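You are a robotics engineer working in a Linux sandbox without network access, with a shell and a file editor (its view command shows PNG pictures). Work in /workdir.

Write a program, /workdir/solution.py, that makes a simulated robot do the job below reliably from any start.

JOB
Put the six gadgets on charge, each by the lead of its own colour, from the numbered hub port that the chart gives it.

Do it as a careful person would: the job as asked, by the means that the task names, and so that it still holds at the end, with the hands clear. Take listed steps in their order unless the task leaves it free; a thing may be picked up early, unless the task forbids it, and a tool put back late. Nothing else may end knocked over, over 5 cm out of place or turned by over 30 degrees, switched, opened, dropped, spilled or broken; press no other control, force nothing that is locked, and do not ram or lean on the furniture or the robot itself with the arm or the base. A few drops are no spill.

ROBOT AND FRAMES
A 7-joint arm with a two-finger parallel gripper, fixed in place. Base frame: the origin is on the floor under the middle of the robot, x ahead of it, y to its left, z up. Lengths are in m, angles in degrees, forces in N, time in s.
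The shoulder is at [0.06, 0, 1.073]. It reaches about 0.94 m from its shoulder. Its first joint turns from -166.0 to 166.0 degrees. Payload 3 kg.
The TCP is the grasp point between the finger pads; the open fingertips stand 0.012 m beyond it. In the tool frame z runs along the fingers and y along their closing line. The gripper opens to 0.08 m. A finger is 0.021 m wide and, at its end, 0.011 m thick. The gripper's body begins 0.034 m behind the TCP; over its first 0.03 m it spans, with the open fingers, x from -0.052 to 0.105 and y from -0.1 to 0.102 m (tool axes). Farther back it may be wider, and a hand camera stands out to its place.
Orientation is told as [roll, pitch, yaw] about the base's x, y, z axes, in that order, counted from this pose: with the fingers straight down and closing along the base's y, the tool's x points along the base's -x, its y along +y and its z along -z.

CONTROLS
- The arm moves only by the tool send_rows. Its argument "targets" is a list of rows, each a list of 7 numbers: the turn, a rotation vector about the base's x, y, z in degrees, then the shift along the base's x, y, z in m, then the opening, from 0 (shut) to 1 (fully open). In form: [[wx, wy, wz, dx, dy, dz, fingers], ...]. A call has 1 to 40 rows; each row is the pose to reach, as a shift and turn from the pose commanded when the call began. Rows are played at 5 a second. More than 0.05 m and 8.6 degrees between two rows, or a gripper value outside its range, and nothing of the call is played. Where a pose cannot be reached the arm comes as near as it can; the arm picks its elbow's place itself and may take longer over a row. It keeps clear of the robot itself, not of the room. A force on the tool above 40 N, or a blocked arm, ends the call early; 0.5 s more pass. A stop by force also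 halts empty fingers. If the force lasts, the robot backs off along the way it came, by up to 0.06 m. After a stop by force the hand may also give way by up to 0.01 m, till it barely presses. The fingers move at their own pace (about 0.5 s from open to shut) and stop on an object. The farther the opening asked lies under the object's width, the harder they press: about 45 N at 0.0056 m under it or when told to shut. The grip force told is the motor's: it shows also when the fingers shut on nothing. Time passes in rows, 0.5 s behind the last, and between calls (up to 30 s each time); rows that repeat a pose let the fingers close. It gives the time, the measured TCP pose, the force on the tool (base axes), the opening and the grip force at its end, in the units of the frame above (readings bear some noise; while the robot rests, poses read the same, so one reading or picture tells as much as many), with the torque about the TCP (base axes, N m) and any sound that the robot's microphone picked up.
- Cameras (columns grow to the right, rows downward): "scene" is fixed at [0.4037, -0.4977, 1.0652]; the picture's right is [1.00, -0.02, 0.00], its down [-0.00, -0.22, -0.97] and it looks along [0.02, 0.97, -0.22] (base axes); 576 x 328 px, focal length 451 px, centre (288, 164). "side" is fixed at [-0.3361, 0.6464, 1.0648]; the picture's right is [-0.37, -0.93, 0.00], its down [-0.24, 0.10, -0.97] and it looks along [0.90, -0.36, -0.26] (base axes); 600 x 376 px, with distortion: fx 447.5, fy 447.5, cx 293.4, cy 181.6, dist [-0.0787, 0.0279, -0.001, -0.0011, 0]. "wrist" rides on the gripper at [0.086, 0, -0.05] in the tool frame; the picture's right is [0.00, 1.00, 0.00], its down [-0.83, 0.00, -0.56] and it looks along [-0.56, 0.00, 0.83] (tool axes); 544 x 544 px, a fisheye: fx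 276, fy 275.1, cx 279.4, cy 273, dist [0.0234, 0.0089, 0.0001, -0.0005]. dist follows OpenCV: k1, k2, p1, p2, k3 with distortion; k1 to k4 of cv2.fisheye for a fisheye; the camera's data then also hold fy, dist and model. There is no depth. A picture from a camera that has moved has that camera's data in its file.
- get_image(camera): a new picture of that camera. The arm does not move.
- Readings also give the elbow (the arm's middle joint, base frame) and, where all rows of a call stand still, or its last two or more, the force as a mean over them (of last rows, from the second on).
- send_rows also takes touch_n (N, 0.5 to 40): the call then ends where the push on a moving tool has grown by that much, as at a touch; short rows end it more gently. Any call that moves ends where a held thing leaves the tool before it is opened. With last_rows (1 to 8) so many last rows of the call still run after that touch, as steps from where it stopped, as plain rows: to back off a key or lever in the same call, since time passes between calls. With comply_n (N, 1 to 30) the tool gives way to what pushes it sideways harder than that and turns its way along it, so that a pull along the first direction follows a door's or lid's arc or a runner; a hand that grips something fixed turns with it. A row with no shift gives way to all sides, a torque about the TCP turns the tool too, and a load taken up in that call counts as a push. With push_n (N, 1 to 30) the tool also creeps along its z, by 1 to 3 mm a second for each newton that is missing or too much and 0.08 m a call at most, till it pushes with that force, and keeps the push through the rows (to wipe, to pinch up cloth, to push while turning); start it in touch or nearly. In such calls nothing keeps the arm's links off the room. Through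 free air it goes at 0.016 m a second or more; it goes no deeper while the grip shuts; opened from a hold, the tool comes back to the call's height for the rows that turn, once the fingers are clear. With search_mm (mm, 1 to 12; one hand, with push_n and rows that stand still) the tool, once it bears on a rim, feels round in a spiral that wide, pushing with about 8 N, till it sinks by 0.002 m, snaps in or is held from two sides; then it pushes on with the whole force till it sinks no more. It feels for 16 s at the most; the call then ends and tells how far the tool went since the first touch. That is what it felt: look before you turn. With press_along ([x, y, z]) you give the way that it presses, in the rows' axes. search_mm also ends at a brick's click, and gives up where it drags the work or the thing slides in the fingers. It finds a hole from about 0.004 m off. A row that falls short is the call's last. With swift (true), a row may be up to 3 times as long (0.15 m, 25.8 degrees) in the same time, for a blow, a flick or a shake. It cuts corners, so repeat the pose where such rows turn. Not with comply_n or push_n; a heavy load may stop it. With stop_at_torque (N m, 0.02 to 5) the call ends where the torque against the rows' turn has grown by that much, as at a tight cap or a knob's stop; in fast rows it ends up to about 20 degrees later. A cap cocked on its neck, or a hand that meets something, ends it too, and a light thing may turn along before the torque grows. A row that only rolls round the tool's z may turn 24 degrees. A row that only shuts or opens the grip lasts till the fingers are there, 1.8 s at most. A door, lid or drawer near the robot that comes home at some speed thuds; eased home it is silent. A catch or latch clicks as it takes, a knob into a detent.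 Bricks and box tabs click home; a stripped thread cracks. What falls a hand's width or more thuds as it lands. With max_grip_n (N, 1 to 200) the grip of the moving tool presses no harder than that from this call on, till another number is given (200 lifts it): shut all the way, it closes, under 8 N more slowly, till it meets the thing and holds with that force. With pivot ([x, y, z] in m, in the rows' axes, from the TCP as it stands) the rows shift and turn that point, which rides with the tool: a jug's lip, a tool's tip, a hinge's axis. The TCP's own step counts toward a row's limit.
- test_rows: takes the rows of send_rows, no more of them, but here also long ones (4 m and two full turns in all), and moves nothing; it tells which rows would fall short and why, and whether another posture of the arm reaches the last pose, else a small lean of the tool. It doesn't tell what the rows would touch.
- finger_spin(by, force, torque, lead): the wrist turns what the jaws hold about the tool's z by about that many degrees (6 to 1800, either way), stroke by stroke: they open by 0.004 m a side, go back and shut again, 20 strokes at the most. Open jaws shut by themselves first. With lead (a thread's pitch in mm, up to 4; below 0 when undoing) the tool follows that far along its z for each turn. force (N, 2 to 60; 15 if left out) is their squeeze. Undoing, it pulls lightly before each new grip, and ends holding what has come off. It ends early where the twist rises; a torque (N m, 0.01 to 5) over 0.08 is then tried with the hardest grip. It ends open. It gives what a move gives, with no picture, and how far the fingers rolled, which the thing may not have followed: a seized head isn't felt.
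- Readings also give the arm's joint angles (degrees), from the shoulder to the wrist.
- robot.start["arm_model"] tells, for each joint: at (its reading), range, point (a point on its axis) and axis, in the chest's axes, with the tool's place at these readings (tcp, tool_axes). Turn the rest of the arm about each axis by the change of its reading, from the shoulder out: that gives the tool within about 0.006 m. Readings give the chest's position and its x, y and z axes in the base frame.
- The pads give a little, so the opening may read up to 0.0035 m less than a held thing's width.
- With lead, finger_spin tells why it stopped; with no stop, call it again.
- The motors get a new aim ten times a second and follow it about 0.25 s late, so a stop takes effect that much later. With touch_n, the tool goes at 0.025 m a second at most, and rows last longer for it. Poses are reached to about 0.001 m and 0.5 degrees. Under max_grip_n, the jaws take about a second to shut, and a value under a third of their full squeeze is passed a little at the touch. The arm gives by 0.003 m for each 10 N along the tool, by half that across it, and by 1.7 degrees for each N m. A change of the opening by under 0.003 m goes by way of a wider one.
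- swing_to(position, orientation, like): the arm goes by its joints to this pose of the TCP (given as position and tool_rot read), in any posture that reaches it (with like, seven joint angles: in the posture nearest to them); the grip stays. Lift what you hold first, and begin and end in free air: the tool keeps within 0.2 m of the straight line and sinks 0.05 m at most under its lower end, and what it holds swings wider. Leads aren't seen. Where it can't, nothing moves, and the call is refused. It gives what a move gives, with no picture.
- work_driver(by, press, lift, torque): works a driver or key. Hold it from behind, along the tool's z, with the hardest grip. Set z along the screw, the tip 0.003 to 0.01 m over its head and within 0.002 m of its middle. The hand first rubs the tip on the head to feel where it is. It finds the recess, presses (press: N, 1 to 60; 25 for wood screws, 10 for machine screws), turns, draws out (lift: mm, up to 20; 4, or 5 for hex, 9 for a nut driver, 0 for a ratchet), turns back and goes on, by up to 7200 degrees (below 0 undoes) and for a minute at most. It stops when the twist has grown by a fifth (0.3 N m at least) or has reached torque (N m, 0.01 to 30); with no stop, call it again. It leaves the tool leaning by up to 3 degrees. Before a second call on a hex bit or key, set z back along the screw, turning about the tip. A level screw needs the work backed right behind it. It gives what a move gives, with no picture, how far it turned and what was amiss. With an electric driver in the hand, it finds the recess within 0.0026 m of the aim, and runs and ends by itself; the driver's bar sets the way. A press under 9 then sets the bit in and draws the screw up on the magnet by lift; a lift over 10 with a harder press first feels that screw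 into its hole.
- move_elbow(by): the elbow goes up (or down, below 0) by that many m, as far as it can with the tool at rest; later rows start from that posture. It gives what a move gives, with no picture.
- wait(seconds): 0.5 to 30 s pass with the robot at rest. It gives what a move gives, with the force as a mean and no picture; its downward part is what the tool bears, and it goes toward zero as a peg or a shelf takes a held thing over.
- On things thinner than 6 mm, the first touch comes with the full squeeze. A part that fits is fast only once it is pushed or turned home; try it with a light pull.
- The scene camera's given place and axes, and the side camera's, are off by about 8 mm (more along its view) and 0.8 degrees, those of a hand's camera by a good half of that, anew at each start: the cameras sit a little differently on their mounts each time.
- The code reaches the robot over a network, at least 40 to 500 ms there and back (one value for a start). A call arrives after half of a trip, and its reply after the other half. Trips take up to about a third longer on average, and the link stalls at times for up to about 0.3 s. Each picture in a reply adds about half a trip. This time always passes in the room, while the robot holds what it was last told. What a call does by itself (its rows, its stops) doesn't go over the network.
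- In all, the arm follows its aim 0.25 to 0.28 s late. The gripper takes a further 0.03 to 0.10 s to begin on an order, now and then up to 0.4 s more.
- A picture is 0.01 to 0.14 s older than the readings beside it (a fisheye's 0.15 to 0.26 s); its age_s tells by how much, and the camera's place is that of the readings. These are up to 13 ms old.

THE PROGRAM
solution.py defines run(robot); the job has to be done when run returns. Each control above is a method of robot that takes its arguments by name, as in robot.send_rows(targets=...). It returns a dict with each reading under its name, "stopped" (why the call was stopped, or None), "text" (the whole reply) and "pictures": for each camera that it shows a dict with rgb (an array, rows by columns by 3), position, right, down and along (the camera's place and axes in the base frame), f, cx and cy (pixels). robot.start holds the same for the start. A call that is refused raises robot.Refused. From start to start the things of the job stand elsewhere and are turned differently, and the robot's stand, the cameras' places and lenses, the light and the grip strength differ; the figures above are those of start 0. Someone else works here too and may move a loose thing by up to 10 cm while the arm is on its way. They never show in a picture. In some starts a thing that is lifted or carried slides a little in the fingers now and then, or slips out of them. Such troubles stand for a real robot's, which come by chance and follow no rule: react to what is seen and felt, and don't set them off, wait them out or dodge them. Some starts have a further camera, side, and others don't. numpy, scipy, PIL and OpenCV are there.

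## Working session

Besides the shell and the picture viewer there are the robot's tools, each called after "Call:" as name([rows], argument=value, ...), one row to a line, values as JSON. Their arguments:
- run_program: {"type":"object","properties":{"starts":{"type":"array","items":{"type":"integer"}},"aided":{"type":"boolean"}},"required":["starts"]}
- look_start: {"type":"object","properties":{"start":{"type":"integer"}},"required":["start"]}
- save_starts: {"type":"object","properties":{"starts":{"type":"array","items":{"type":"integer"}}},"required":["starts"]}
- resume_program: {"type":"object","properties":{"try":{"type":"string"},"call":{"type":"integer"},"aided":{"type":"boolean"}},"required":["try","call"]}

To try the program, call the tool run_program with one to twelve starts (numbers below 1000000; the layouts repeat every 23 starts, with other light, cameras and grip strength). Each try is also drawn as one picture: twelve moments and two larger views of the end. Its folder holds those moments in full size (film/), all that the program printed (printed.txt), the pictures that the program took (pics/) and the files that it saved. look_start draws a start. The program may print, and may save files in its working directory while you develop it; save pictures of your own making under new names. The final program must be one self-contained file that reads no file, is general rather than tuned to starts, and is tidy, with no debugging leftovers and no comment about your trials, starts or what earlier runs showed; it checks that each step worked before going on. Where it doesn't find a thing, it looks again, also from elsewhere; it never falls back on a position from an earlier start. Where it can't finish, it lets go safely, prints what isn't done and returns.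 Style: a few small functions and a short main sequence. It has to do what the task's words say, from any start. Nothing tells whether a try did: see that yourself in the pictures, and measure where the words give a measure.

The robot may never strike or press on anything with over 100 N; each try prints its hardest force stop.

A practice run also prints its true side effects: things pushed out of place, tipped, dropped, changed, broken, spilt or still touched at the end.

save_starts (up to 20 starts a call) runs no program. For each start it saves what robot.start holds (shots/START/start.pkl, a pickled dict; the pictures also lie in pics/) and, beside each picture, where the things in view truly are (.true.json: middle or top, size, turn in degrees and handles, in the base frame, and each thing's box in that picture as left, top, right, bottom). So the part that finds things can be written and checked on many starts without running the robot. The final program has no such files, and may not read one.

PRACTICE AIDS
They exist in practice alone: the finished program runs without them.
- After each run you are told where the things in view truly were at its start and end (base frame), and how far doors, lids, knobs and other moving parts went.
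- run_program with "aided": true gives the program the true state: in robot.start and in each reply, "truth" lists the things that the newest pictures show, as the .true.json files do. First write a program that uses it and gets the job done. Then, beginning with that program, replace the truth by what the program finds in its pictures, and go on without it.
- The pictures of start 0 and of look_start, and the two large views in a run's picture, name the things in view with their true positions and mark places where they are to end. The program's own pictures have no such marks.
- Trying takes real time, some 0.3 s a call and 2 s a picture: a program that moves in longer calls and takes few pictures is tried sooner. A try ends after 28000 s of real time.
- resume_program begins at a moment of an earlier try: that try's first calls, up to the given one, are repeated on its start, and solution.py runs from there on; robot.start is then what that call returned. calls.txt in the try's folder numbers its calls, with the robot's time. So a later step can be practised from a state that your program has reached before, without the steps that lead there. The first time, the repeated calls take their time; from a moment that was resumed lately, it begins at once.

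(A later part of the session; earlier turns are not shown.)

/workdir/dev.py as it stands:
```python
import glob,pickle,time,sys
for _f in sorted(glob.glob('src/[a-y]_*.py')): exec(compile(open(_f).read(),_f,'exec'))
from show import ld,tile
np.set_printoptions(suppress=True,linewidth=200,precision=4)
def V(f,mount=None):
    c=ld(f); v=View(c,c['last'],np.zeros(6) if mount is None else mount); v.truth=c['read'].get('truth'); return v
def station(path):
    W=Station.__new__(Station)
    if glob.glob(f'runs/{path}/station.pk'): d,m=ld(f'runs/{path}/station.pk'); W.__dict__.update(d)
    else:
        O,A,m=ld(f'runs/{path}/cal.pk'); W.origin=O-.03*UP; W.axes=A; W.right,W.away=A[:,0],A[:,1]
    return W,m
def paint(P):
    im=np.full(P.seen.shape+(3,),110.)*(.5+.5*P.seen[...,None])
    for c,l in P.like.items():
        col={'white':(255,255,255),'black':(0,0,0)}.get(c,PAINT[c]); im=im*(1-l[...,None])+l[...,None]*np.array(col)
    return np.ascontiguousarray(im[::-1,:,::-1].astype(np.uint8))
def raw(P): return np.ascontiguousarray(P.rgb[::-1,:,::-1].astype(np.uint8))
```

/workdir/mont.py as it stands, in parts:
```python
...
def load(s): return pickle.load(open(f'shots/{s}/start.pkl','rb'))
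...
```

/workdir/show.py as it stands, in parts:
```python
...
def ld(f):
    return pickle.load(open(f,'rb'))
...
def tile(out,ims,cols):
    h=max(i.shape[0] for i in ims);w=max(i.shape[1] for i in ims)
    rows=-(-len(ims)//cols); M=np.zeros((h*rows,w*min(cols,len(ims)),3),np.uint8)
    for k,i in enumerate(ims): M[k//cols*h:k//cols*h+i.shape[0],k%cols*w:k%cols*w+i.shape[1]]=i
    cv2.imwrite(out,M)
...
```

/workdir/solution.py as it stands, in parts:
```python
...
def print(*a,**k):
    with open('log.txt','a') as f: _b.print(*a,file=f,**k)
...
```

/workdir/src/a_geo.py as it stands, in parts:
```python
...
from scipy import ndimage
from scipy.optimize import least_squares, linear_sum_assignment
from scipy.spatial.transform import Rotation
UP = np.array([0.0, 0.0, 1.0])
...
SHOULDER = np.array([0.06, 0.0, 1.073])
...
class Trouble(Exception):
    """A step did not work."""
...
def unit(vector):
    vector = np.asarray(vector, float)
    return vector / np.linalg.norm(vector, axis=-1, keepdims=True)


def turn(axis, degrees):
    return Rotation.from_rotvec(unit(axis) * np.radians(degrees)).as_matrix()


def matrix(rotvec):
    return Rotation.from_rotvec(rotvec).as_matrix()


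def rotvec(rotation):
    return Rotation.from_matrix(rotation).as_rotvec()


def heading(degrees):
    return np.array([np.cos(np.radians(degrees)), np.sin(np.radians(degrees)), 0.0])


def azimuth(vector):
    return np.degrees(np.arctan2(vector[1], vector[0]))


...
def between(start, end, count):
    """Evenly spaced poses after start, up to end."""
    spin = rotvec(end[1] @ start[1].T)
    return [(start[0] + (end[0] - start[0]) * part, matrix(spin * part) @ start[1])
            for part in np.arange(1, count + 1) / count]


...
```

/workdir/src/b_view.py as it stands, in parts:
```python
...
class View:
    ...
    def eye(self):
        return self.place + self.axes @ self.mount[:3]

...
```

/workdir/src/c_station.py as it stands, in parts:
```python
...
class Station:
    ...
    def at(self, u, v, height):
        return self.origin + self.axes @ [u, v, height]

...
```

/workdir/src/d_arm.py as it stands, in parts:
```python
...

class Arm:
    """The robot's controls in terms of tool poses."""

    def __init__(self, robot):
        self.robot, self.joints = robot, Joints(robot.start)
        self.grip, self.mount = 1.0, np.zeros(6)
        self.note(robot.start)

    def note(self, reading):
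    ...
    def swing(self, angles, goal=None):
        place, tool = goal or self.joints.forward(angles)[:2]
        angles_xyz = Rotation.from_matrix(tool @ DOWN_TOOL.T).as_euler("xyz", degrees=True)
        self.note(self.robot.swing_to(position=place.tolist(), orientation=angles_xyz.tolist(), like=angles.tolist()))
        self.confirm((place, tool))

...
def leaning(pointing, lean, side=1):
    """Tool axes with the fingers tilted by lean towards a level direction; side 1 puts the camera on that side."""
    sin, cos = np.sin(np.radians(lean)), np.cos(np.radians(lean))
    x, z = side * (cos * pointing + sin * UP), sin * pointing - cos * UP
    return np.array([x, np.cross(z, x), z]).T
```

View /workdir/start0/pics/000_scene.png

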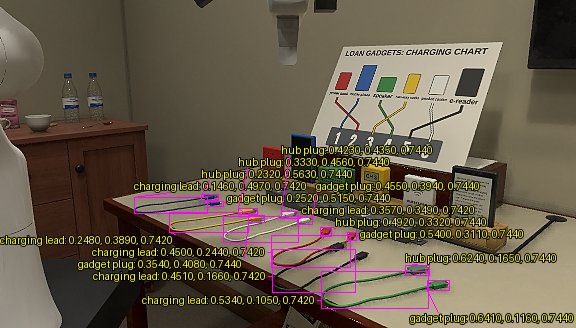

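```bash
cd /workdir && cat show.py && ls runs/009_start0 runs/010_start21 runs/011_start21 v | head -120; ls shots | head -30; nproc
```

```text
import sys,cv2,pickle,numpy as np,glob
def ld(f):
    return pickle.load(open(f,'rb'))
def show(out,files,scale=1,cols=2,crop=None):
    ims=[]
    for f in files:
        a=ld(f)['rgb'][...,::-1] if f.endswith('.pkl') else cv2.imread(f)
        if crop: a=a[crop[1]:crop[3],crop[0]:crop[2]]
        a=cv2.resize(a,None,fx=scale,fy=scale,interpolation=cv2.INTER_CUBIC)
        cv2.putText(a,f.split('/')[-1][:-4],(5,20),0,0.6,(0,255,255),2); ims.append(a)
    tile(out,ims,cols)
def tile(out,ims,cols):
    h=max(i.shape[0] for i in ims);w=max(i.shape[1] for i in ims)
    rows=-(-len(ims)//cols); M=np.zeros((h*rows,w*min(cols,len(ims)),3),np.uint8)
    for k,i in enumerate(ims): M[k//cols*h:k//cols*h+i.shape[0],k%cols*w:k%cols*w+i.shape[1]]=i
    cv2.imwrite(out,M)
if __name__=='__main__':
    a=sys.argv[1:]
    crop=None
    if a[3].startswith('crop='): crop=[int(x) for x in a.pop(3)[5:].split(',')]
    show(a[0],a[3:],float(a[1]),int(a[2]),crop)
runs/009_start0:
000_sv.pkl
001_c.pkl
002_c.pkl
003_c.pkl
004_c.pkl
005_c.pkl
006_c.pkl
007_c.pkl
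008_c.pkl
009_c.pkl
cal.pk
calls.txt
film
film.png
pics
printed.txt
solution.py

runs/010_start21:
000.pkl
001.pkl
002.pkl
003.pkl
004.pkl
005.pkl
006.pkl
007_pre.pkl
008_high.pkl
009_rolled.pkl
010_rolled.pkl
011_laid.pkl
012_above.pkl
013_back.pkl
014_end.pkl
015_end.pkl
calls.txt
film
film.png
log.txt
pics
printed.txt
solution.py
station.pk

runs/011_start21:
000_a.pkl
001_pre.pkl
002_down.pkl
003_down.pkl
004_over.pkl
005_above.pkl
006_in.pkl
007_back.pkl
008_end.pkl
009_end.pkl
calls.txt
film
film.png
log.txt
pics
printed.txt
solution.py

v:
a.png
b.png
m0.png
m1.png
m2.png
0
1
10
11
12
13
14
15
16
17
18
19
2
20
21
22
3
4
5
6
7
8
9
2
```

```bash
cd /workdir && python3 show.py v/a.png 0.9 3 runs/009_start6/00{1,2,5,6,8,9}_c.pkl && cat runs/009_start6/solution.py | tail -25 && python3 -c "
import json;d=json.load(open('shots/6/pics/000_scene.true.json'));print(d if isinstance(d,dict) else d[:4])" | head -c 2500
```

```text
    def __init__(s,robot):
        s._r=robot; s.start=robot.start; s.Refused=robot.Refused; s.last=robot.start; s.n=0; s.calls=0; s.tag=''; s.truth=robot.start.get('truth')
    def __getattr__(s,name):
        f=getattr(s._r,name)
        def call(**kw):
            r=f(**kw); s.calls+=1
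            if r.get('truth'): s.truth=r['truth']
            if name=='get_image':
                c=dict(r['pictures'][kw['camera']]); c['read']={k:v for k,v in r.items() if k!='pictures'}
                c['last']={k:v for k,v in s.last.items() if k not in('pictures','arm_model')}; c['call']=s.calls
                _pk.dump(c,open(f'{s.n:03d}{s.tag}.pkl','wb')); s.n+=1; s.tag=''
            elif 'position' in r: s.last=r
            return r
        return call
def snap(arm,tag,cam='wrist'):
    arm.robot.tag='_'+tag
    return arm.look() if cam=='wrist' else arm.robot.get_image(camera=cam)
def show(arm,tag=''):
    r=arm.reading; print(tag,'#',arm.robot.calls,'t',r['time'],r['position'],r['tool_rot'],'F',r['ft_force'],'w',r['grip_width'],'q',np.round(r['joint angles']),r['stopped'] or '')
def run(robot):
    arm=Arm(Spy(robot))
    arm.travel(np.array([.06,0,1.15])+.34*heading(20),leaning(heading(20),0,-1))
    O,A=spot_hub(snap(arm,'sv')); O=O-[0,0,.03]; v=A[:,1]
    for pos,d,lean,side in [((0,-.10,.27),1,0,-1),((-.15,-.06,.2),1,0,-1),((.15,-.06,.2),1,0,-1),((0,-.08,.16),-1,25,1),((.2,-.02,.21),1,40,1),((0,-.02,.21),1,40,1),((-.2,-.02,.21),1,40,1),((-.17,-.2,.15),1,40,1),((.17,-.2,.15),1,40,1)]:
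        arm.travel(O+A@pos,leaning(d*v,lean,side)); snap(arm,'c'); show(arm)
{'time_s': 0.0, 'things': [{'name': 'charging lead', 'centre': [0.465, 0.35, 0.743], 'corners': [[0.413, 0.307, 0.742], [0.442, 0.283, 0.743], [0.526, 0.4, 0.744], [0.495, 0.439, 0.744]], 'top_z': 0.746, 'box': [250, 217, 316, 256]}, {'name': 'hub plug', 'centre': [0.507, 0.458, 0.744], 'size': [0.016, 0.008, 0.033], 'yaw': -32.0, 'tilt': 90, 'foot_top_z': [0.74, 0.748], 'box': [297, 210, 311, 219]}, {'name': 'gadget plug', 'centre': [0.535, 0.417, 0.744], 'size': [0.013, 0.008, 0.03], 'yaw': -28.0, 'tilt': 90, 'foot_top_z': [0.74, 0.748], 'box': [314, 219, 325, 227]}, {'name': 'charging lead', 'centre': [0.302, 0.634, 0.742], 'corners': [[0.254, 0.586, 0.742], [0.287, 0.569, 0.742], [0.364, 0.698, 0.744], [0.317, 0.721, 0.744]], 'top_z': 0.744, 'box': [192, 176, 246, 198]}, {'name': 'hub plug', 'centre': [0.327, 0.74, 0.744], 'size': [0.016, 0.008, 0.033], 'yaw': -27.0, 'tilt': 90, 'foot_top_z': [0.74, 0.748], 'box': [227, 172, 238, 178]}, {'name': 'gadget plug', 'centre': [0.373, 0.715, 0.744], 'size': [0.013, 0.008, 0.03], 'yaw': -27.0, 'tilt': 90, 'foot_top_z': [0.74, 0.748], 'box': [245, 175, 254, 180]}, {'name': 'charging lead', 'centre': [0.611, 0.194, 0.742], 'corners': [[0.554, 0.159, 0.742], [0.579, 0.132, 0.742], [0.69, 0.234, 0.744], [0.653, 0.271, 0.744]], 'top_z': 0.744, 'box': [343, 257, 429, 309]}, {'name': 'hub plug', 'centre': [0.669, 0.286, 0.744], 'size': [0.016, 0.008, 0.033], 'yaw': -46.0, 'tilt': 90, 'foot_top_z': [0.74, 0.748], 'box': [397, 248, 415, 259]}, {'name': 'gadget plug', 'centre': [0.704, 0.248, 0.744], 'size': [0.013, 0.008, 0.03], 'yaw': -46.0, 'tilt': 90, 'foot_top_z': [0.74, 0.748], 'box': [427, 259, 443, 270]}, {'name': 'charging lead', 'centre': [0.258, 0.449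, 0.742], 'corners': [[0.224, 0.392, 0.74], [0.338, 0.485, 0.744], [0.303, 0.524, 0.744], [0.195, 0.421, 0.74]], 'top_z': 0.744, 'box': [142, 203, 222, 230]}, {'name': 'hub plug', 'centre': [0.319, 0.538, 0.744], 'size': [0.016, 0.008, 0.033], 'yaw': -48.0, 'tilt': 90, 'foot_top_z': [0.74, 0.748], 'box': [208, 198, 225, 205]}, {'name': 'gadget plug', 'centre': [0.353, 0.498, 0.744], 'size': [0.013, 0.008, 0.03], 'yaw': -48.0, 'tilt': 90, 'foot_top_z': [0.74, 0.748], 'box': [222, 204, 237, 211]}, {'name': 'charging lead', 'centre': [0.356, 0.457, 0.742], 'corners': [[0.317, 0.398, 0.742], [0.437, 0.489, 0.744], [0.406, 0.531, 0.744], [0.296, 0.425, 0.742]], 'top_z': 0.744, 'box': [195, 201, 270, 228]}, {'name': 'hub plug', 'centre': [0.424, 0.544, 0.744], 'size': 
```

View /workdir/v/a.png

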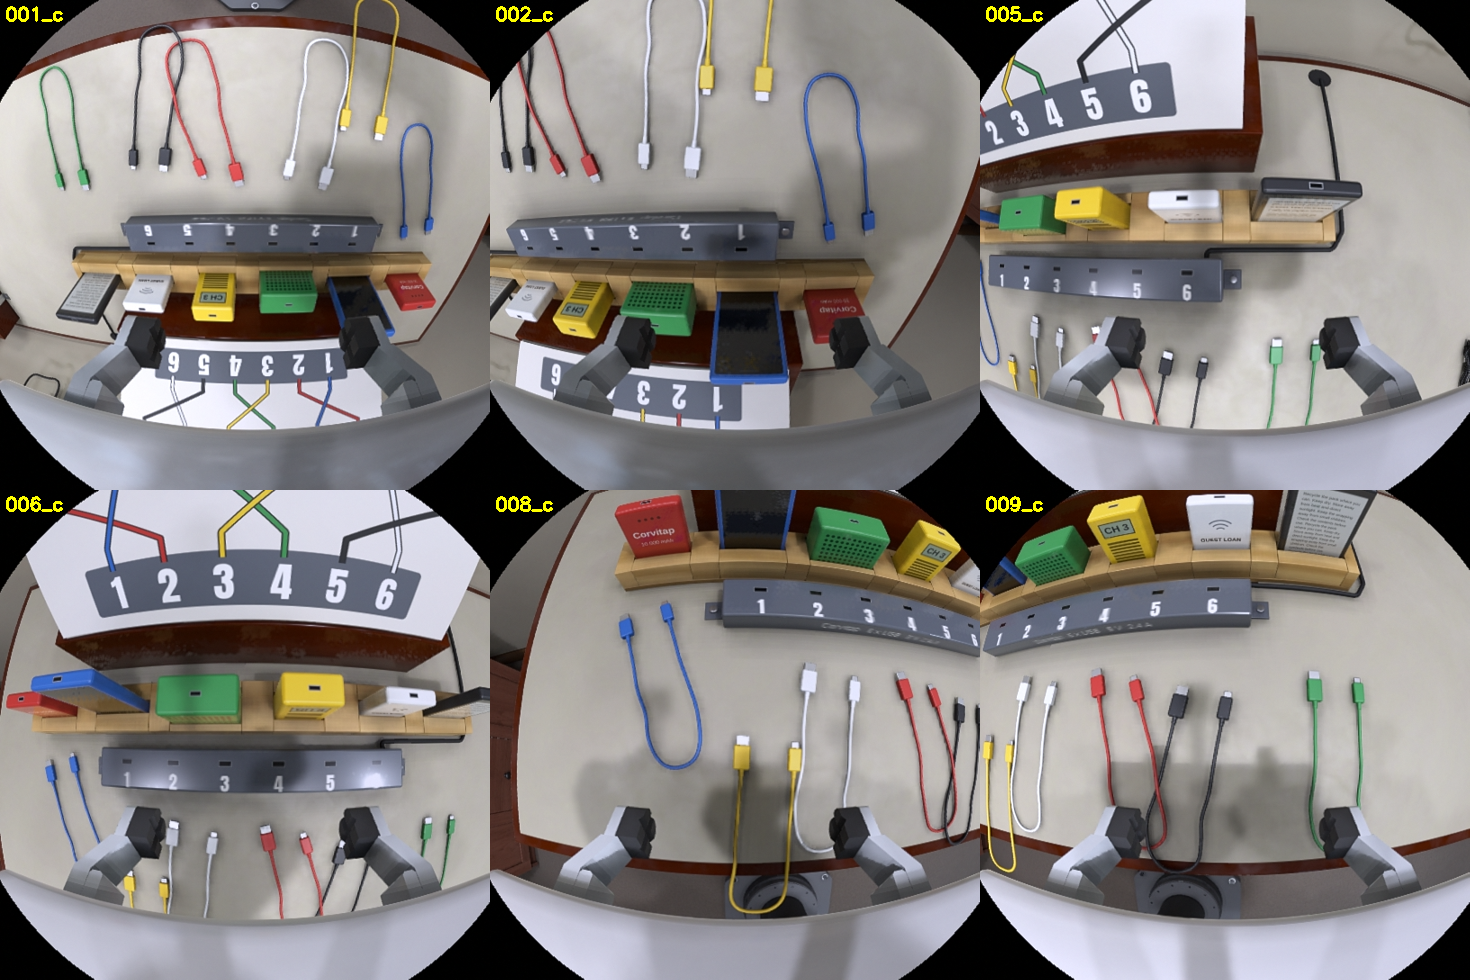

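```bash
cd /workdir && python3 show.py v/a.png 0.9 3 runs/010_start21/{008_high,010_rolled,011_laid,014_end,015_end}.pkl runs/011_start21/{001_pre,004_over,005_above,008_end}.pkl; cat runs/010_start21/log.txt | cut -c1-220; cat runs/011_start21/log.txt| cut -c1-220; python3 -c "
import pickle,numpy as np
s=pickle.load(open('shots/0/start.pkl','rb'));print(s['arm_model'])"; tail -32 runs/010_start21/solution.py
```

```text
[0.6299 0.468  0.7388] 44.98242596862014 [-0.0021  0.0026 -0.0013 -0.0013  0.0034  0.0033] {'blue': 0, 'red': 1, 'yellow': 2, 'green': 3, 'black': 4, 'white': 5} {'green': [-52.5, 64.7, 88.1], 'yellow': [52.7, 64.6, 108.
yellow hub plug [-174. -106.    5.] yaw -4 tilt 90 z [0. 8.]
down # 23 t 36.9 [0.424, 0.5091, 0.7561] [0.0, 45.2, -139.0] F [-0.7, 0.1, 0.9] w 0.0312 q [  35.   43.   18.  111. -144.   24.  -37.] stopped in row 3: the force on the tool passed its limit at 40 N (the readings are fr
shut # 24 t 38.0 [0.4239, 0.5091, 0.7561] [0.0, 45.2, -139.0] F [0.0, 0.2, 0.7] w 0.0151 q [  35.   43.   18.  112. -144.   24.  -37.] 
hub plug [-174. -106.    6.] yaw -4 tilt 90 z [0. 9.]
high # 26 t 42.3 [0.3864, 0.4708, 1.0787] [-0.1, 44.9, -135.2] F [0.8, 0.3, 0.1] w 0.0151 q [  48.   -6.    1.  139.  -56.    3. -121.] 
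roll 1 3.6607760765616177
roll -1 41.996408086774615
rolled # 29 t 47.7 [0.4671, 0.3478, 1.0784] [-0.1, -45.0, 45.4] F [0.7, 0.4, -0.8] w 0.0152 q [ 49. -12.  -2. 149.  37.  -2. -36.] 
gadget plug [ -88. -163.   52.] yaw 65 tilt 8 z [36. 67.]
laid # 33 t 53.0 [0.6, 0.4803, 0.837] [0.2, -44.8, 44.7] F [0.3, 0.7, 0.2] w 0.0152 q [  62.   46.  -17.   93.  123.    6. -110.] 
hub plug [-30.  -2.  58.] yaw 1 tilt 1 z [40. 74.] [-0.0306 -0.0132  0.0697]
touch # 37 t 56.5 [0.5997, 0.4802, 0.7962] [-0.5, -45.0, 45.6] F [0.5, -0.7, 0.1] w 0.0152 q [  64.   52.  -20.   90.  131.    9. -116.] stopped in row 6: the force on the tool changed by as much as was asked; the comman
[-0.03   -0.0127  0.0574] None
search # 38 t 60.1 [0.5996, 0.4795, 0.7885] [0.2, -46.4, 45.1] F [0.0, -0.4, 0.1] w 0.0152 q [  66.   53.  -23.   91.  136.   12. -119.] stopped in row 3: it sank and bears again, or is held from two sides; the commanded
[-0.0295 -0.0133  0.0497]  1.2027]
joints allow a turn about the tool's z of: [280.0, -140.0]
the tool went since the first touch: [-0.0002, -0.0005, -0.0066]
chest position: [0.0001, -0.0002, 1.0731]
chest axes: [[1.0, 0.0, 0.0], [0.0, 1.0, 0.0], [0.0, 0.0, 1.0]]
heard: snap
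stops so far: 1, the hardest at 40 N
stopped in row 3: it sank and bears again, or is held from two sides; the commanded pose is now the measured one
hub plug [-30.  -1.  39.] yaw 1 tilt 1 z [21. 54.]
open # 39 t 61.1 [0.5996, 0.4795, 0.7885] [0.2, -46.4, 45.1] F [0.5, -0.1, -0.5] w 0.032 q [  66.   53.  -23.   91.  136.   12. -119.] 
[-0.0295 -0.0133  0.0497]
hub plug [-30.  -1.  39.] yaw 1 tilt 1 z [21. 54.]
['gadget plug [ 76. -88.   5.] yaw 16 tilt 90 z [0. 8.]', 'gadget plug [-240.  -93.    5.] yaw -12 tilt 90 z [0. 8.]', 'gadget plug [ 268. -196.    5.] yaw 14 tilt 90 z [0. 8.]', 'gadget plug [ -83. -158.    6.] yaw 6 ti
gadget plug [ -82. -157.    5.] yaw 4 tilt 83 z [-1. 11.]
down # 7 t 90.2 [0.4667, 0.4225, 0.7592] [-0.2, 45.1, 49.2] F [0.4, -0.7, 2.4] w 0.0288 q [49. 63. -4. 66.  1. 96. -4.] stopped in row 4: the force on the tool changed by as much as was asked; the commanded pose now lies
gadget plug [ -83. -157.    5.] yaw 3 tilt 85 z [-1. 10.]
shut # 10 t 91.9 [0.4667, 0.4224, 0.7595] [-0.2, 45.1, 49.2] F [0.2, -0.3, 1.5] w 0.0118 q [49. 63. -4. 66.  1. 96. -4.] 
gadget plug [ -83. -156.    5.] yaw 5 tilt 86 z [ 0. 10.]
over # 13 t 97.5 [0.704, 0.4674, 0.9135] [0.1, -44.8, 44.9] F [0.0, 0.5, 0.8] w 0.0118 q [ 22.  45.  16.  96.   0.  -4. -16.] 
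gadget plug [ 52.  67. 134.] yaw 1 tilt 4 z [119. 149.] [0.0523 0.0514 0.143 ] [0.0527 0.0646 0.1071]
touch # 17 t 101.4 [0.7052, 0.4678, 0.8715] [-0.2, -45.4, 45.1] F [0.0, -0.8, 0.2] w 0.0118 q [ 23.  51.  15.  94.  -1.  -8. -16.] stopped in row 7: the force on the tool changed by as much as was asked; the commanded po
[0.0534 0.0532 0.1315] None
search # 18 t 118.6 [0.7054, 0.4641, 0.8709] [-0.2, -45.4, 46.5] F [1.7, 0.8, 7.1] w 0.0118 q [ 20.  51.  18.  94.  -2.  -8. -18.] 
[0.0561 0.0507 0.1309] None [0.0006, -0.0039, -0.0004]
gadget plug [ 56.  66. 122.] yaw 2 tilt 4 z [107. 137.]
open # 20 t 120.5 [0.7059, 0.464, 0.8711] [-0.1, -45.4, 46.5] F [-0.1, 0.1, -1.2] w 0.0288 q [ 20.  51.  18.  94.  -2.  -7. -18.] 
gadget plug [72. 88. 46.] yaw 54 tilt 94 z [38. 55.] hub plug [-29.  -2.  39.] yaw 0 tilt 2 z [22. 56.]
{'at': [3.5, -34.73, 0.38, 151.31, 0.23, 63.43, 3.72], 'range': [[-164.0, 164.0], [-99.0, 99.0], [-164.0, 164.0], [6.0, 174.0], [-164.0, 164.0], [-33.0, 179.0], [-209.0, 119.0]], 'point': [[0.06, 0.0, 0.0], [0.06, 0.0, 0.0], [-0.1197, -0.011, 0.2597], [-0.052, -0.0063, 0.3067], [0.3275, 0.0186, 0.2086], [0.3275, 0.0186, 0.2086], [0.4153, 0.0243, 0.1016]], 'axis': [[0.0, 0.0, 1.0], [-0.0611, 0.9981, 0.0], [-0.5686, -0.0348, 0.8219], [-0.0666, 0.9978, -0.0038], [0.8924, 0.0578, -0.4475], [-0.0648, 0.9979, -0.0003], [-0.0001, -0.0003, -1.0]], 'slides': [False, False, False, False, False, False, False], 'tcp': [0.4153, 0.0243, 0.0016], 'tool_axes': [[-1.0, 0.0002, 0.0001], [0.0002, 1.0, -0.0003], [-0.0001, -0.0003, -1.0]]}
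    arm=Arm(Spy(robot)); W=Station(arm); v=W.away
    print(W.origin,azimuth(v),arm.mount,W.chart,{k:(W.local(p)*1000).round(1).tolist() for k,p in W.sockets.items()},DEBUG['sock'],DEBUG['chart'])
    _pk.dump((W.__dict__,arm.mount),open('station.pk','wb'))
    k={0:0,6:2,21:3,22:4,3:0,20:1}[START]; col=TRUE_ORDER[k]
    T=robot.start['truth']; t=[x for x in T if x['name']=='hub plug'][k]; print(col,tstr(t,W))
    d=heading(t['yaw']+90); c=np.array(t['centre']); tcp=c+d*(0.0165-0.0095-0.017); tcp[2]=W.origin[2]+0.0165
    R=leaning(d,45)
    arm.travel(tcp+.12*UP,R); arm.grip=.4; arm.line(tcp+.04*UP,R); snap(arm,'pre')
    arm.line(tcp+.006*UP,R,step=.015); arm.line(tcp,R,step=.003,touch_n=5); show(arm,'down')
    arm.fingers(0); show(arm,'shut'); print(tstr(tru(arm,'hub plug',c),W))
    port=W.ports[W.chart[col]]; up=W.local(port)[0]; here=W.local(tcp)
    R2=leaning(v,45,-1)
    high=W.at(here[0],-.17,.34)
    arm.line(arm.place+.03*UP,step=.015)
    arm.follow(between((arm.place,arm.tool),(high,leaning(v,45)),4)); show(arm,'high')
    snap(arm,'high','scene')
    over=W.at(up,-.2,.34); best=None
    for s in (1,-1):
        poses=[(high+(over-high)*f,leaning(v,45)@turn(UP,s*180*f)) for f in np.arange(1,7)/6]
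        cost=arm.joints.plan(arm.angles,poses,False)[0]; print('roll',s,cost)
        if best is None or cost<best[0]: best=cost,poses,s
    arm.follow(best[1]); show(arm,'rolled'); snap(arm,'rolled','scene'); snap(arm,'rolled')
    g=tru(arm,'gadget plug',arm.place-.25*UP); print(tstr(g,W))
    goal=port-.0125*v+(.0265+.012)*UP
    arm.follow([(W.at(up,-.2,.29),R2),(W.at(up,-.19,.24),R2),(W.at(up,-.14,.19),R2),(W.at(up,-.07,.14),R2),(goal+.03*UP,R2)]); show(arm,'laid'); snap(arm,'laid','scene')
    arm.line(goal,R2,step=.015); snap(arm,'above'); print(tstr(tru(arm,'hub plug',port),W),W.local(arm.place))
    arm.line(goal-.026*UP,R2,step=.003,touch_n=5); show(arm,'touch'); print(W.local(arm.place),arm.reading.get('heard'))
    arm.rows([(arm.place,arm.tool)]*3,push_n=15,search_mm=4,press_along=[0,0,-1]); show(arm,'search'); print(W.local(arm.place),arm.reading['text'][-400:]);print(tstr(tru(arm,'hub plug',port),W))
    arm.fingers(.4); show(arm,'open'); print(W.local(arm.place))
    arm.line(arm.place-.05*arm.tool[:,2]+.02*UP,step=.02); snap(arm,'back','scene')
    arm.travel(W.at(up,-.19,.2),leaning(v,30)); snap(arm,'end'); snap(arm,'end','scene')
    print(tstr(tru(arm,'hub plug',port),W)); print([tstr(t,W) for t in arm.robot.truth if t['name']=='gadget plug'])
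```

View /workdir/v/a.png

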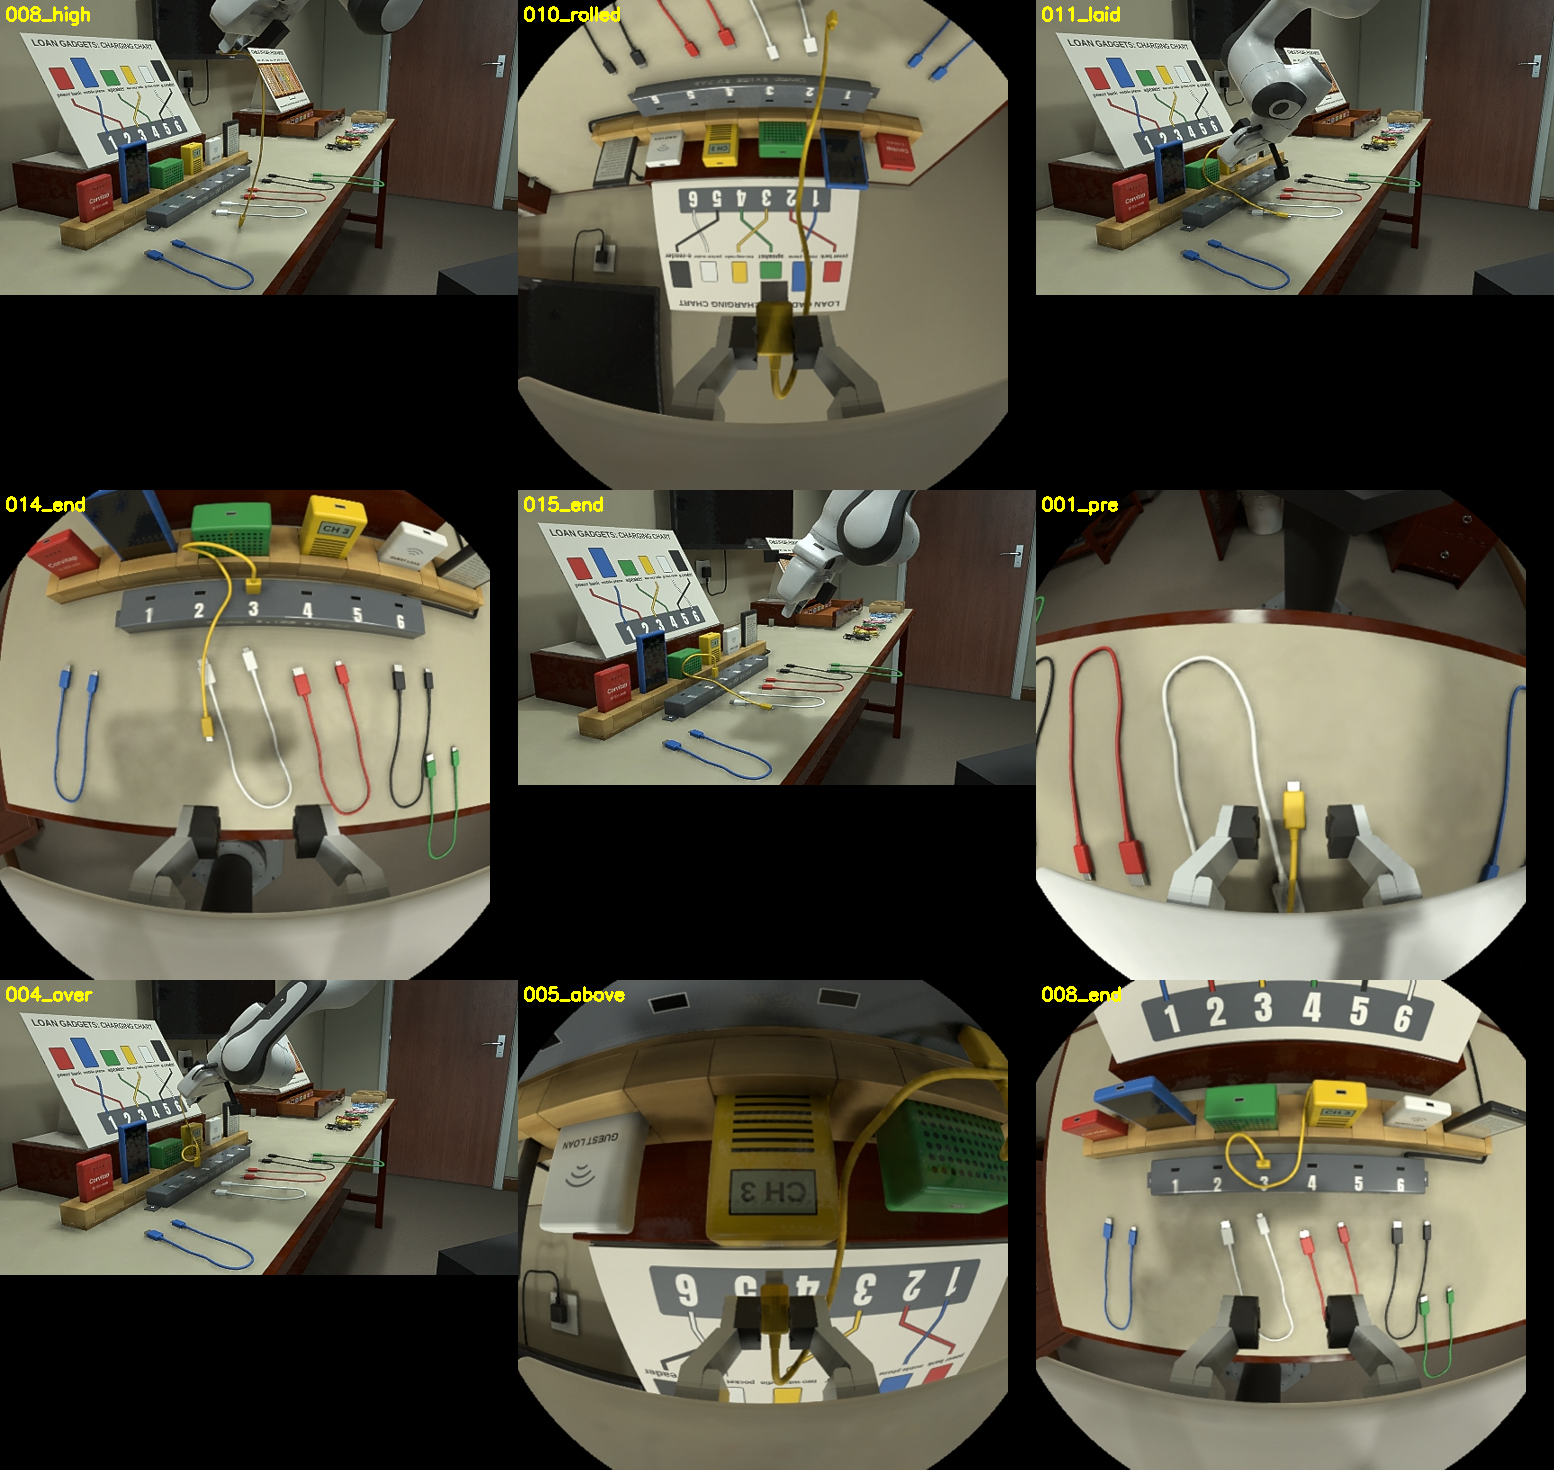

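```bash
cd /workdir && cat > /tmp/newj.py <<'EOF'
# ---------------------------------------------------------------- the arm

class Joints:
    """The arm's kinematics and a planner for postures that keep off the joint limits."""

    def __init__(self, start):
        model, chest = start["arm_model"], np.array(start["chest axes"]).T
        self.zero = np.array(model["at"])
        self.low, self.high = np.array(model["range"]).T
        self.points = np.array(model["point"]) @ chest.T + start["chest position"]
        self.axes = unit(np.array(model["axis"]) @ chest.T)
        self.tcp = chest @ model["tcp"] + start["chest position"]
        self.tool = matrix(rotvec(chest @ np.array(model["tool_axes"]).T))

    def forward(self, path):
        """Tool places, tool axes and Jacobians per degree for an array of postures."""
        spins = matrix((self.axes * np.radians(path - self.zero)[..., None]).reshape(-1, 3)).reshape(-1, 7, 3, 3)
        total, shift = np.tile(np.eye(3), (len(path), 1, 1)), 0
        points, axes = np.zeros((2, len(path), 7, 3))
        for k in range(7):
            points[:, k], axes[:, k] = total @ self.points[k] + shift, total @ self.axes[k]
            total = total @ spins[:, k]
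            shift = points[:, k] - total @ self.points[k]
        places = total @ self.tcp + shift
        jacobians = np.concatenate([np.cross(axes, places[:, None] - points), axes], -1)
        return places, total @ self.tool, np.radians(jacobians.transpose(0, 2, 1))

    def misfit(self, path, poses, weights, any_roll):
        """Residuals of each posture (pose error and strain) with their Jacobians."""
        places, tools, jacobians = self.forward(path)
        wanted = np.array([tool for _, tool in poses])
        errors = np.hstack([places - [place for place, _ in poses], rotvec(tools @ wanted.transpose(0, 2, 1))])
        if any_roll:
            fingers = tools[:-1, :, 2]
            errors[:-1, 3:] = np.cross(wanted[:-1, :, 2], fingers)
            jacobians[:-1, 3:] -= fingers[:, :, None] * (fingers[:, None] @ jacobians[:-1, 3:])
        weights = np.outer(weights, np.repeat([100.0, 8.0], 3))
        below, above = 4 * np.exp((self.low - path) / 12), 4 * np.exp((path - self.high) / 12)
        return (np.hstack([errors * weights, below + above, path[:, 2:3] / 80]),
                np.hstack([jacobians * weights[..., None], (above - below)[..., None] * np.eye(7) / 12,
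                           np.tile(np.eye(7)[2] / 80, (len(path), 1, 1))]))

    def relax(self, poses, path, start=None, firmness=1.0, any_roll=False):
        """Improves a path of postures through the poses, the last of them exactly: (cost, path)."""
        path, count = np.array(path, float), len(poses)
        steps = (np.eye(7 * count) - np.eye(7 * count, k=-7)) / 25 * (start is not None)
        weights = np.append(np.full(count - 1, firmness), 20)
        for _ in range(30):
            moves = steps @ (path - (0 if start is None else start)).ravel()
            errors, jacobians = self.misfit(path, poses, weights, any_roll)
            slope = steps.T @ moves + np.einsum("nij,ni->nj", jacobians, errors).ravel()
            curve = steps.T @ steps + block_diag(*(jacobians.transpose(0, 2, 1) @ jacobians + 2e-4 * np.eye(7)))
            change = -np.linalg.solve(curve, slope).reshape(count, 7)
            if np.abs(change).max() < 0.2:
                break
            path = np.clip(path + change * min(1, 20 / np.abs(change).max()), self.low, self.high)
        return moves @ moves + np.sum(errors ** 2), path

    def postures(self, pose):
        """Distinct postures that reach the pose, as (strain, angles), easiest first."""
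        found = []
        for forearm in (0, -120, 120):
            seed = np.array([azimuth(pose[0] - SHOULDER), 20, 0, 120, forearm, 30, -45.0])
            tool = self.forward(seed[None])[1][0]
            roll = np.degrees(np.arctan2(tool[:, 1] @ pose[1][:, 0], tool[:, 0] @ pose[1][:, 0]))
            roll *= np.sign(self.axes[6] @ self.tool[:, 2])
            for wrist in {np.clip(roll + k, -150, 150) for k in (-360, 0, 360) if abs(roll + k) < 240}:
                cost, path = self.relax([pose], [seed + wrist * np.eye(7)[6]])
                if cost < 12 and all(np.abs(path[0] - other).max() > 25 for _, other in found):
                    found.append((cost, path[0]))
        return sorted(found, key=lambda entry: entry[0])

    def plan(self, start, poses, any_roll=False):
        """The easiest path of postures from start through the poses: (cost, path)."""
        parts, paths = np.arange(1, len(poses) + 1)[:, None] / len(poses), []
        for strain, goal in self.postures(poses[-1]):
            path = start + (goal - start) * parts
            for firmness in (0.1, 1.0):
                cost, path = self.relax(poses, path, start, firmness, any_roll)
            paths.append((cost + 3 * strain, path))
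        if not paths:
            raise Trouble("a pose is out of reach")
        return min(paths, key=lambda entry: entry[0])

    def shortcuts(self, start, path, slack):
        """Drops the postures that a straight swing of the joints passes closely anyway."""
        def close(passed):
            direct = start + (passed[-1] - start) * np.arange(1, len(passed) + 1)[:, None] / len(passed)
            (places, tools, _), (direct_places, direct_tools, _) = self.forward(passed), self.forward(direct)
            return max(np.abs(places - direct_places).max(), 0.15 * np.abs(tools - direct_tools)[..., 2].max()) < slack
        kept = []
        while len(path):
            far = max(k for k in range(len(path)) if close(path[:k + 1]))
            start, path = path[far], path[far + 1:]
            kept.append(start)
        return kept


EOF
python3 - <<'EOF'
s=open('/workdir/src/d_arm.py').read()
i=s.index('class Arm:')
s=open('/tmp/newj.py').read()+s[i:]
s=s.replace("place, tool = goal or self.joints.forward(angles)[:2]","place, tool = goal or (part[0] for part in self.joints.forward(angles[None])[:2])")
open('/workdir/src/d_arm.py','w').write(s)
s=open('/workdir/src/a_geo.py').read()
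s=s.replace("from scipy.optimize","from scipy.linalg import block_diag\nfrom scipy.optimize")
open('/workdir/src/a_geo.py','w').write(s)
EOF
cat > t1.py <<'EOF'
import os; os.environ['OPENBLAS_NUM_THREADS']='1'
exec(open('dev.py').read())
rng=np.random.default_rng(0)
def dev(J,start,poses,path,p0):
    Q=np.vstack([start,path]); worst=0;wa=0
    pp=[p0]+list(poses)
    for k in range(len(path)):
        f=np.linspace(0,1,7)[:,None]
        P,T,_=J.forward(Q[k]+(Q[k+1]-Q[k])*f)
        ref=pp[k][0]+(pp[k+1][0]-pp[k][0])*f
        worst=max(worst,np.linalg.norm(P-ref,axis=1).max())
        z=unit(pp[k][1][:,2]+(pp[k+1][1][:,2]-pp[k][1][:,2])*f)
        wa=max(wa,np.degrees(np.arccos(np.clip((T[:,:,2]*z).sum(1),-1,1))).max())
    return np.abs(np.diff(Q,axis=0)).max(),worst*1000,wa
for st in [0,22,6,21,3,20]:
    S=ld(f'shots/{st}/start.pkl'); J=Joints(S); W,m=station(f'009_start{st}'); v=W.away
    print(st,W.origin,azimuth(v))
    for t in range(5):
        u=rng.uniform(-.3,.3); vv=rng.uniform(-.2,-.08); a=rng.uniform(-40,40); d=heading(azimuth(v)+a); pu=rng.choice([-.15,-.09,-.03,.03,.09,.15])
        pose=(W.at(u,vv,.05),leaning(d,45)); t0=time.time()
        Q=J.postures(pose); q=Q[0][1]
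        best=None
        for s in (1,-1):
            high=(W.at(u,-.17,.34),leaning(v,45)); over=W.at(pu,-.2,.34); R2=leaning(v,45,-1)
            poses=between(pose,high,4)+[(high[0]+(over-high[0])*f,leaning(v,45)@turn(UP,s*180*f)) for f in np.arange(1,7)/6]+[(W.at(pu,a_,b_),R2) for a_,b_ in [(-.2,.29),(-.19,.24),(-.14,.19),(-.07,.14),(-.0125,.1)]]
            c,path=J.plan(q,poses)
            if best is None or c<best[0]: best=c,path,poses,s
        print(f'u {u:.2f} a {a:.0f} pu {pu} strain {Q[0][0]:.1f} q {q.round()} -> {best[1][-1].round()} roll {best[3]} cost {best[0]:.0f} dev',np.round(dev(J,q,best[2],best[1],pose)),'hops',len(J.shortcuts(q,best[1],.02)),f'{time.time()-t0:.2f}s')
EOF
python3 t1.py
```

```text
0 [0.524  0.4309 0.7388] 44.999917559675986
u 0.08 a -37 pu -0.15 strain 0.4 q [  22.   22.   11.  141. -141.   33.  -20.] -> [  -3.   54.   59.  120. -132.   38.  103.] roll 1 cost 40 dev [25.  7. 10.] hops 7 0.68s
u 0.19 a 9 pu -0.15 strain 0.0 q [ 24.  32.  -1. 122. 123.  26.  31.] -> [110.  50. -48. 111. 142.  10. -99.] roll -1 cost 37 dev [28.  5. 12.] hops 6 0.51s
u 0.14 a 35 pu -0.09 strain 0.0 q [ 20.  27.   1. 132.  98.  37.  31.] -> [ 101.   44.  -45.  114.  145.   13. -111.] roll -1 cost 34 dev [28.  3. 11.] hops 6 0.49s
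u -0.30 a -37 pu 0.09 strain 0.0 q [ 80.  36.  -1. 115. -77.  43. -42.] -> [  52.   32.  -14.  114.  139.   14. -138.] roll 1 cost 28 dev [33.  6.  6.] hops 5 0.42s
u 0.14 a 29 pu -0.15 strain 0.0 q [ 19.  23.   0. 139. 106.  37.  25.] -> [110.  50. -47. 111. 142.  10. -99.] roll -1 cost 37 dev [26.  5. 12.] hops 6 0.58s
22 [ 0.6756 -0.1657  0.741 ] -0.006014325963944468
u -0.12 a -38 pu 0.03 strain 0.1 q [  -1.   21.   -1.  142. -130.   32.  -18.] -> [  -5.   31.  -11.  115.  127.   18. -134.] roll 1 cost 34 dev [35.  7.  6.] hops 7 0.36sTraceback (most recent call last):
  File "/workdir/t1.py", line 21, in <module>
    Q=J.postures(pose); q=Q[0][1]
                          ~^^^
IndexError: list index out of range
```

```bash
cd /workdir && cat > t2.py <<'EOF'
import os; os.environ['OPENBLAS_NUM_THREADS']='1'
exec(open('dev.py').read())
for st in [0,22]:
  S=ld(f'shots/{st}/start.pkl'); J=Joints(S); W,m=station(f'009_start{st}'); v=W.away
  for vv in (-.08,-.2):
    print(st,vv)
    for a in (-60,-40,-20,0,20,40,60):
        print(a,[' '.join(f'{c:.1f}' for c,_ in J.postures((W.at(u,vv,.0165),leaning(heading(azimuth(v)+a),45)))[:1]) for u in np.arange(-.3,.31,.1)])
print(J.forward(np.array([S['joint angles']]))[0],S['position'])
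import json
for st in range(23):
    S=ld(f'shots/{st}/start.pkl'); T=json.load(open(f'shots/{st}/pics/000_scene.true.json'))['things']
    c=np.array([t['centre'] for t in T if t['name']=='hub plug']); print(st,S['chest position'],np.round(c.mean(0),2),np.round(S['position'],2))
EOF
python3 t2.py
```

```text
0 -0.08
-60 ['0.0', '0.0', '0.0', '0.0', '0.0', '0.0', '0.0']
-40 ['0.0', '0.0', '0.0', '0.0', '0.1', '0.4', '0.7']
-20 ['0.0', '0.0', '0.1', '0.8', '', '', '0.7']
0 ['2.2', '0.5', '', '', '1.4', '0.2', '0.0']
20 ['1.3', '', '1.6', '0.3', '0.0', '0.0', '0.0']
40 ['0.6', '0.2', '0.0', '0.0', '0.0', '0.0', '0.0']
60 ['0.0', '0.0', '0.0', '0.0', '0.0', '0.0', '0.0']
0 -0.2
-60 ['0.0', '0.0', '0.0', '0.1', '0.1', '0.1', '0.3']
-40 ['0.0', '0.0', '0.1', '0.2', '0.8', '', '']
-20 ['0.0', '0.1', '0.3', '3.1', '', '', '1.0']
0 ['0.1', '0.9', '', '', '3.0', '0.3', '0.0']
20 ['2.4', '', '', '1.1', '0.1', '0.0', '0.0']
40 ['', '1.9', '0.3', '0.1', '1.2', '0.0', '0.0']
60 ['0.2', '0.1', '0.1', '0.1', '0.0', '0.0', '0.0']
22 -0.08
-60 ['0.0', '0.0', '0.0', '0.0', '0.0', '0.0', '0.1']
-40 ['0.0', '0.0', '0.0', '0.2', '0.8', '0.9', '0.4']
-20 ['0.0', '0.3', '1.7', '', '1.6', '0.3', '0.1']
0 ['1.3', '', '', '0.7', '1.0', '0.0', '0.0']
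20 ['', '1.1', '0.1', '0.0', '0.0', '0.0', '0.0']
40 ['0.1', '0.0', '0.0', '0.0', '0.0', '0.0', '0.0']
60 ['0.0', '0.0', '0.0', '0.0', '0.0', '0.0', '0.1']
22 -0.2
-60 ['0.0', '0.1', '0.1', '0.1', '0.2', '0.6', '0.7']
-40 ['0.1', '0.2', '0.4', '2.1', '', '', '1.0']
-20 ['0.1', '1.0', '', '', '', '0.4', '0.0']
0 ['2.4', '', '', '1.2', '0.1', '0.0', '0.0']
20 ['', '5.6', '0.5', '0.1', '0.0', '0.0', '0.0']
40 ['1.2', '0.3', '0.1', '0.1', '0.0', '0.0', '0.0']
60 ['0.1', '0.1', '0.1', '0.0', '0.0', '0.0', '0.0']
[[ 0.4282 -0.3024  1.0082]] [0.4283, -0.302, 1.0082]
0 [-0.0001, 0.0001, 1.0731] [0.42 0.39 0.74] [0.42 0.02 1.07]
1 [-0.0, 0.0, 1.073] [0.41 0.38 0.74] [0.34 0.44 1.09]
2 [-0.0, 0.0002, 1.073] [0.44 0.36 0.74] [0.56 0.   1.07]
3 [-0.0, -0.0, 1.0728] [0.5  0.35 0.74] [ 0.5  -0.04  1.  ]
4 [-0.0, -0.0001, 1.073] [0.51 0.39 0.74] [0.41 0.   1.01]
5 [0.0001, 0.0, 1.0729] [0.55 0.32 0.74] [0.51 0.05 1.  ]
6 [-0.0002, 0.0001, 1.073] [0.45 0.51 0.74] [0.4  0.35 1.  ]
7 [-0.0002, -0.0001, 1.0728] [0.42 0.44 0.74] [0.06 0.38 1.03]
8 [0.0002, 0.0001, 1.073] [0.5  0.37 0.74] [0.44 0.05 1.  ]
9 [-0.0001, 0.0, 1.0732] [0.49 0.41 0.74] [ 0.47 -0.11  0.99]
10 [0.0001, -0.0001, 1.073] [0.55 0.34 0.74] [0.41 0.37 1.05]
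11 [0.0, -0.0001, 1.073] [0.55 0.41 0.74] [ 0.43 -0.12  0.99]
12 [0.0001, -0.0001, 1.0731] [0.5  0.34 0.74] [ 0.49 -0.14  1.06]
13 [-0.0, 0.0001, 1.073] [0.41 0.37 0.74] [0.42 0.04 1.05]
14 [-0.0001, 0.0, 1.073] [0.47 0.33 0.74] [ 0.46 -0.15  1.08]
15 [-0.0002, -0.0, 1.0732] [0.47 0.39 0.74] [0.5  0.06 1.09]
16 [0.0001, -0.0001, 1.0728] [0.49 0.4  0.74] [ 0.43 -0.05  1.03]
17 [0.0003, -0.0002, 1.073] [0.47 0.31 0.74] [0.23 0.38 1.02]
18 [0.0001, 0.0, 1.073] [0.46 0.32 0.74] [ 0.5  -0.01  1.02]
19 [0.0001, -0.0001, 1.0731] [0.52 0.45 0.74] [0.45 0.23 1.04]
20 [0.0001, -0.0001, 1.073] [0.52 0.28 0.74] [ 0.39 -0.02  1.09]
21 [0.0001, -0.0002, 1.0731] [0.5  0.43 0.74] [0.34 0.35 1.09]
22 [-0.0, 0.0, 1.0729] [ 0.56 -0.1   0.74] [ 0.43 -0.3   1.01]
```

```bash
cd /workdir && python3 - <<'EOF'
s=open('/workdir/src/d_arm.py').read()
s=s.replace("path = np.clip(path + change * min(1, 20 / np.abs(change).max()), self.low, self.high)","path += change * min(1, 20 / np.abs(change).max())")
open('/workdir/src/d_arm.py','w').write(s)
EOF
python3 t2.py | head -32; python3 t1.py
```

```text
0 -0.08
-60 ['0.0', '0.0', '0.0', '0.0', '0.0', '0.0', '0.0']
-40 ['0.0', '0.0', '0.0', '0.0', '0.1', '0.4', '0.7']
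-20 ['0.0', '0.0', '0.1', '0.8', '', '', '0.7']
0 ['2.2', '0.5', '', '', '1.4', '0.2', '0.0']
20 ['1.3', '', '1.6', '0.3', '0.0', '0.0', '0.0']
40 ['0.6', '0.2', '0.0', '0.0', '0.0', '0.0', '0.0']
60 ['0.0', '0.0', '0.0', '0.0', '0.0', '0.0', '0.0']
0 -0.2
-60 ['0.0', '0.0', '0.0', '0.1', '0.1', '0.1', '0.3']
-40 ['0.0', '0.0', '0.1', '0.2', '0.8', '', '']
-20 ['0.0', '0.1', '0.3', '3.1', '', '', '1.0']
0 ['0.1', '0.9', '', '', '3.0', '0.3', '0.0']
20 ['2.4', '', '', '1.1', '0.1', '0.0', '0.0']
40 ['', '1.9', '0.3', '0.1', '1.2', '0.0', '0.0']
60 ['0.2', '0.1', '0.1', '0.1', '0.0', '0.0', '0.0']
22 -0.08
-60 ['0.0', '0.0', '0.0', '0.0', '0.0', '0.0', '0.1']
-40 ['0.0', '0.0', '0.0', '0.2', '0.8', '0.9', '0.4']
-20 ['0.0', '0.3', '1.7', '', '1.6', '0.3', '0.1']
0 ['1.3', '', '', '0.7', '1.0', '0.0', '0.0']
20 ['', '1.1', '0.1', '0.0', '0.0', '0.0', '0.0']
40 ['0.1', '0.0', '0.0', '0.0', '0.0', '0.0', '0.0']
60 ['0.0', '0.0', '0.0', '0.0', '0.0', '0.0', '0.1']
22 -0.2
-60 ['0.0', '0.1', '0.1', '0.1', '0.2', '0.6', '0.7']
-40 ['0.1', '0.2', '0.4', '2.1', '', '', '1.0']
-20 ['0.1', '1.0', '', '', '', '0.4', '0.0']
0 ['2.4', '', '', '1.2', '0.1', '0.0', '0.0']
20 ['', '5.6', '0.5', '0.1', '0.0', '0.0', '0.0']
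40 ['1.2', '0.3', '0.1', '0.1', '0.0', '0.0', '0.0']
60 ['0.1', '0.1', '0.1', '0.0', '0.0', '0.0', '0.0']
0 [0.524  0.4309 0.7388] 44.999917559675986
u 0.08 a -37 pu -0.15 strain 0.4 q [  22.   22.   11.  141. -141.   33.  -20.] -> [  -3.   54.   59.  120. -132.   38.  103.] roll 1 cost 40 dev [25.  7. 10.] hops 7 0.47s
u 0.19 a 9 pu -0.15 strain 0.0 q [ 24.  32.  -1. 122. 123.  26.  31.] -> [110.  50. -48. 111. 142.  10. -99.] roll -1 cost 37 dev [28.  5. 12.] hops 6 0.59s
u 0.14 a 35 pu -0.09 strain 0.0 q [ 20.  27.   1. 132.  98.  37.  31.] -> [ 101.   44.  -45.  114.  145.   13. -111.] roll -1 cost 34 dev [28.  3. 11.] hops 6 0.66s
u -0.30 a -37 pu 0.09 strain 0.0 q [ 80.  36.  -1. 115. -77.  43. -42.] -> [  52.   32.  -14.  114.  139.   14. -138.] roll 1 cost 28 dev [33.  6.  6.] hops 5 0.42s
u 0.14 a 29 pu -0.15 strain 0.0 q [ 19.  23.   0. 139. 106.  37.  25.] -> [110.  50. -47. 111. 142.  10. -99.] roll -1 cost 37 dev [26.  5. 12.] hops 6 0.36s
22 [ 0.6756 -0.1657  0.741 ] -0.006014325963944468
u -0.12 a -38 pu 0.03 strain 0.1 q [  -1.   21.   -1.  142. -130.   32.  -18.] -> [  -5.   31.  -11.  115.  127.   18. -134.] roll 1 cost 34 dev [35.  7.  6.] hops 7 0.42sTraceback (most recent call last):
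  File "/workdir/t1.py", line 21, in <module>
    Q=J.postures(pose); q=Q[0][1]
                          ~^^^
IndexError: list index out of range
```

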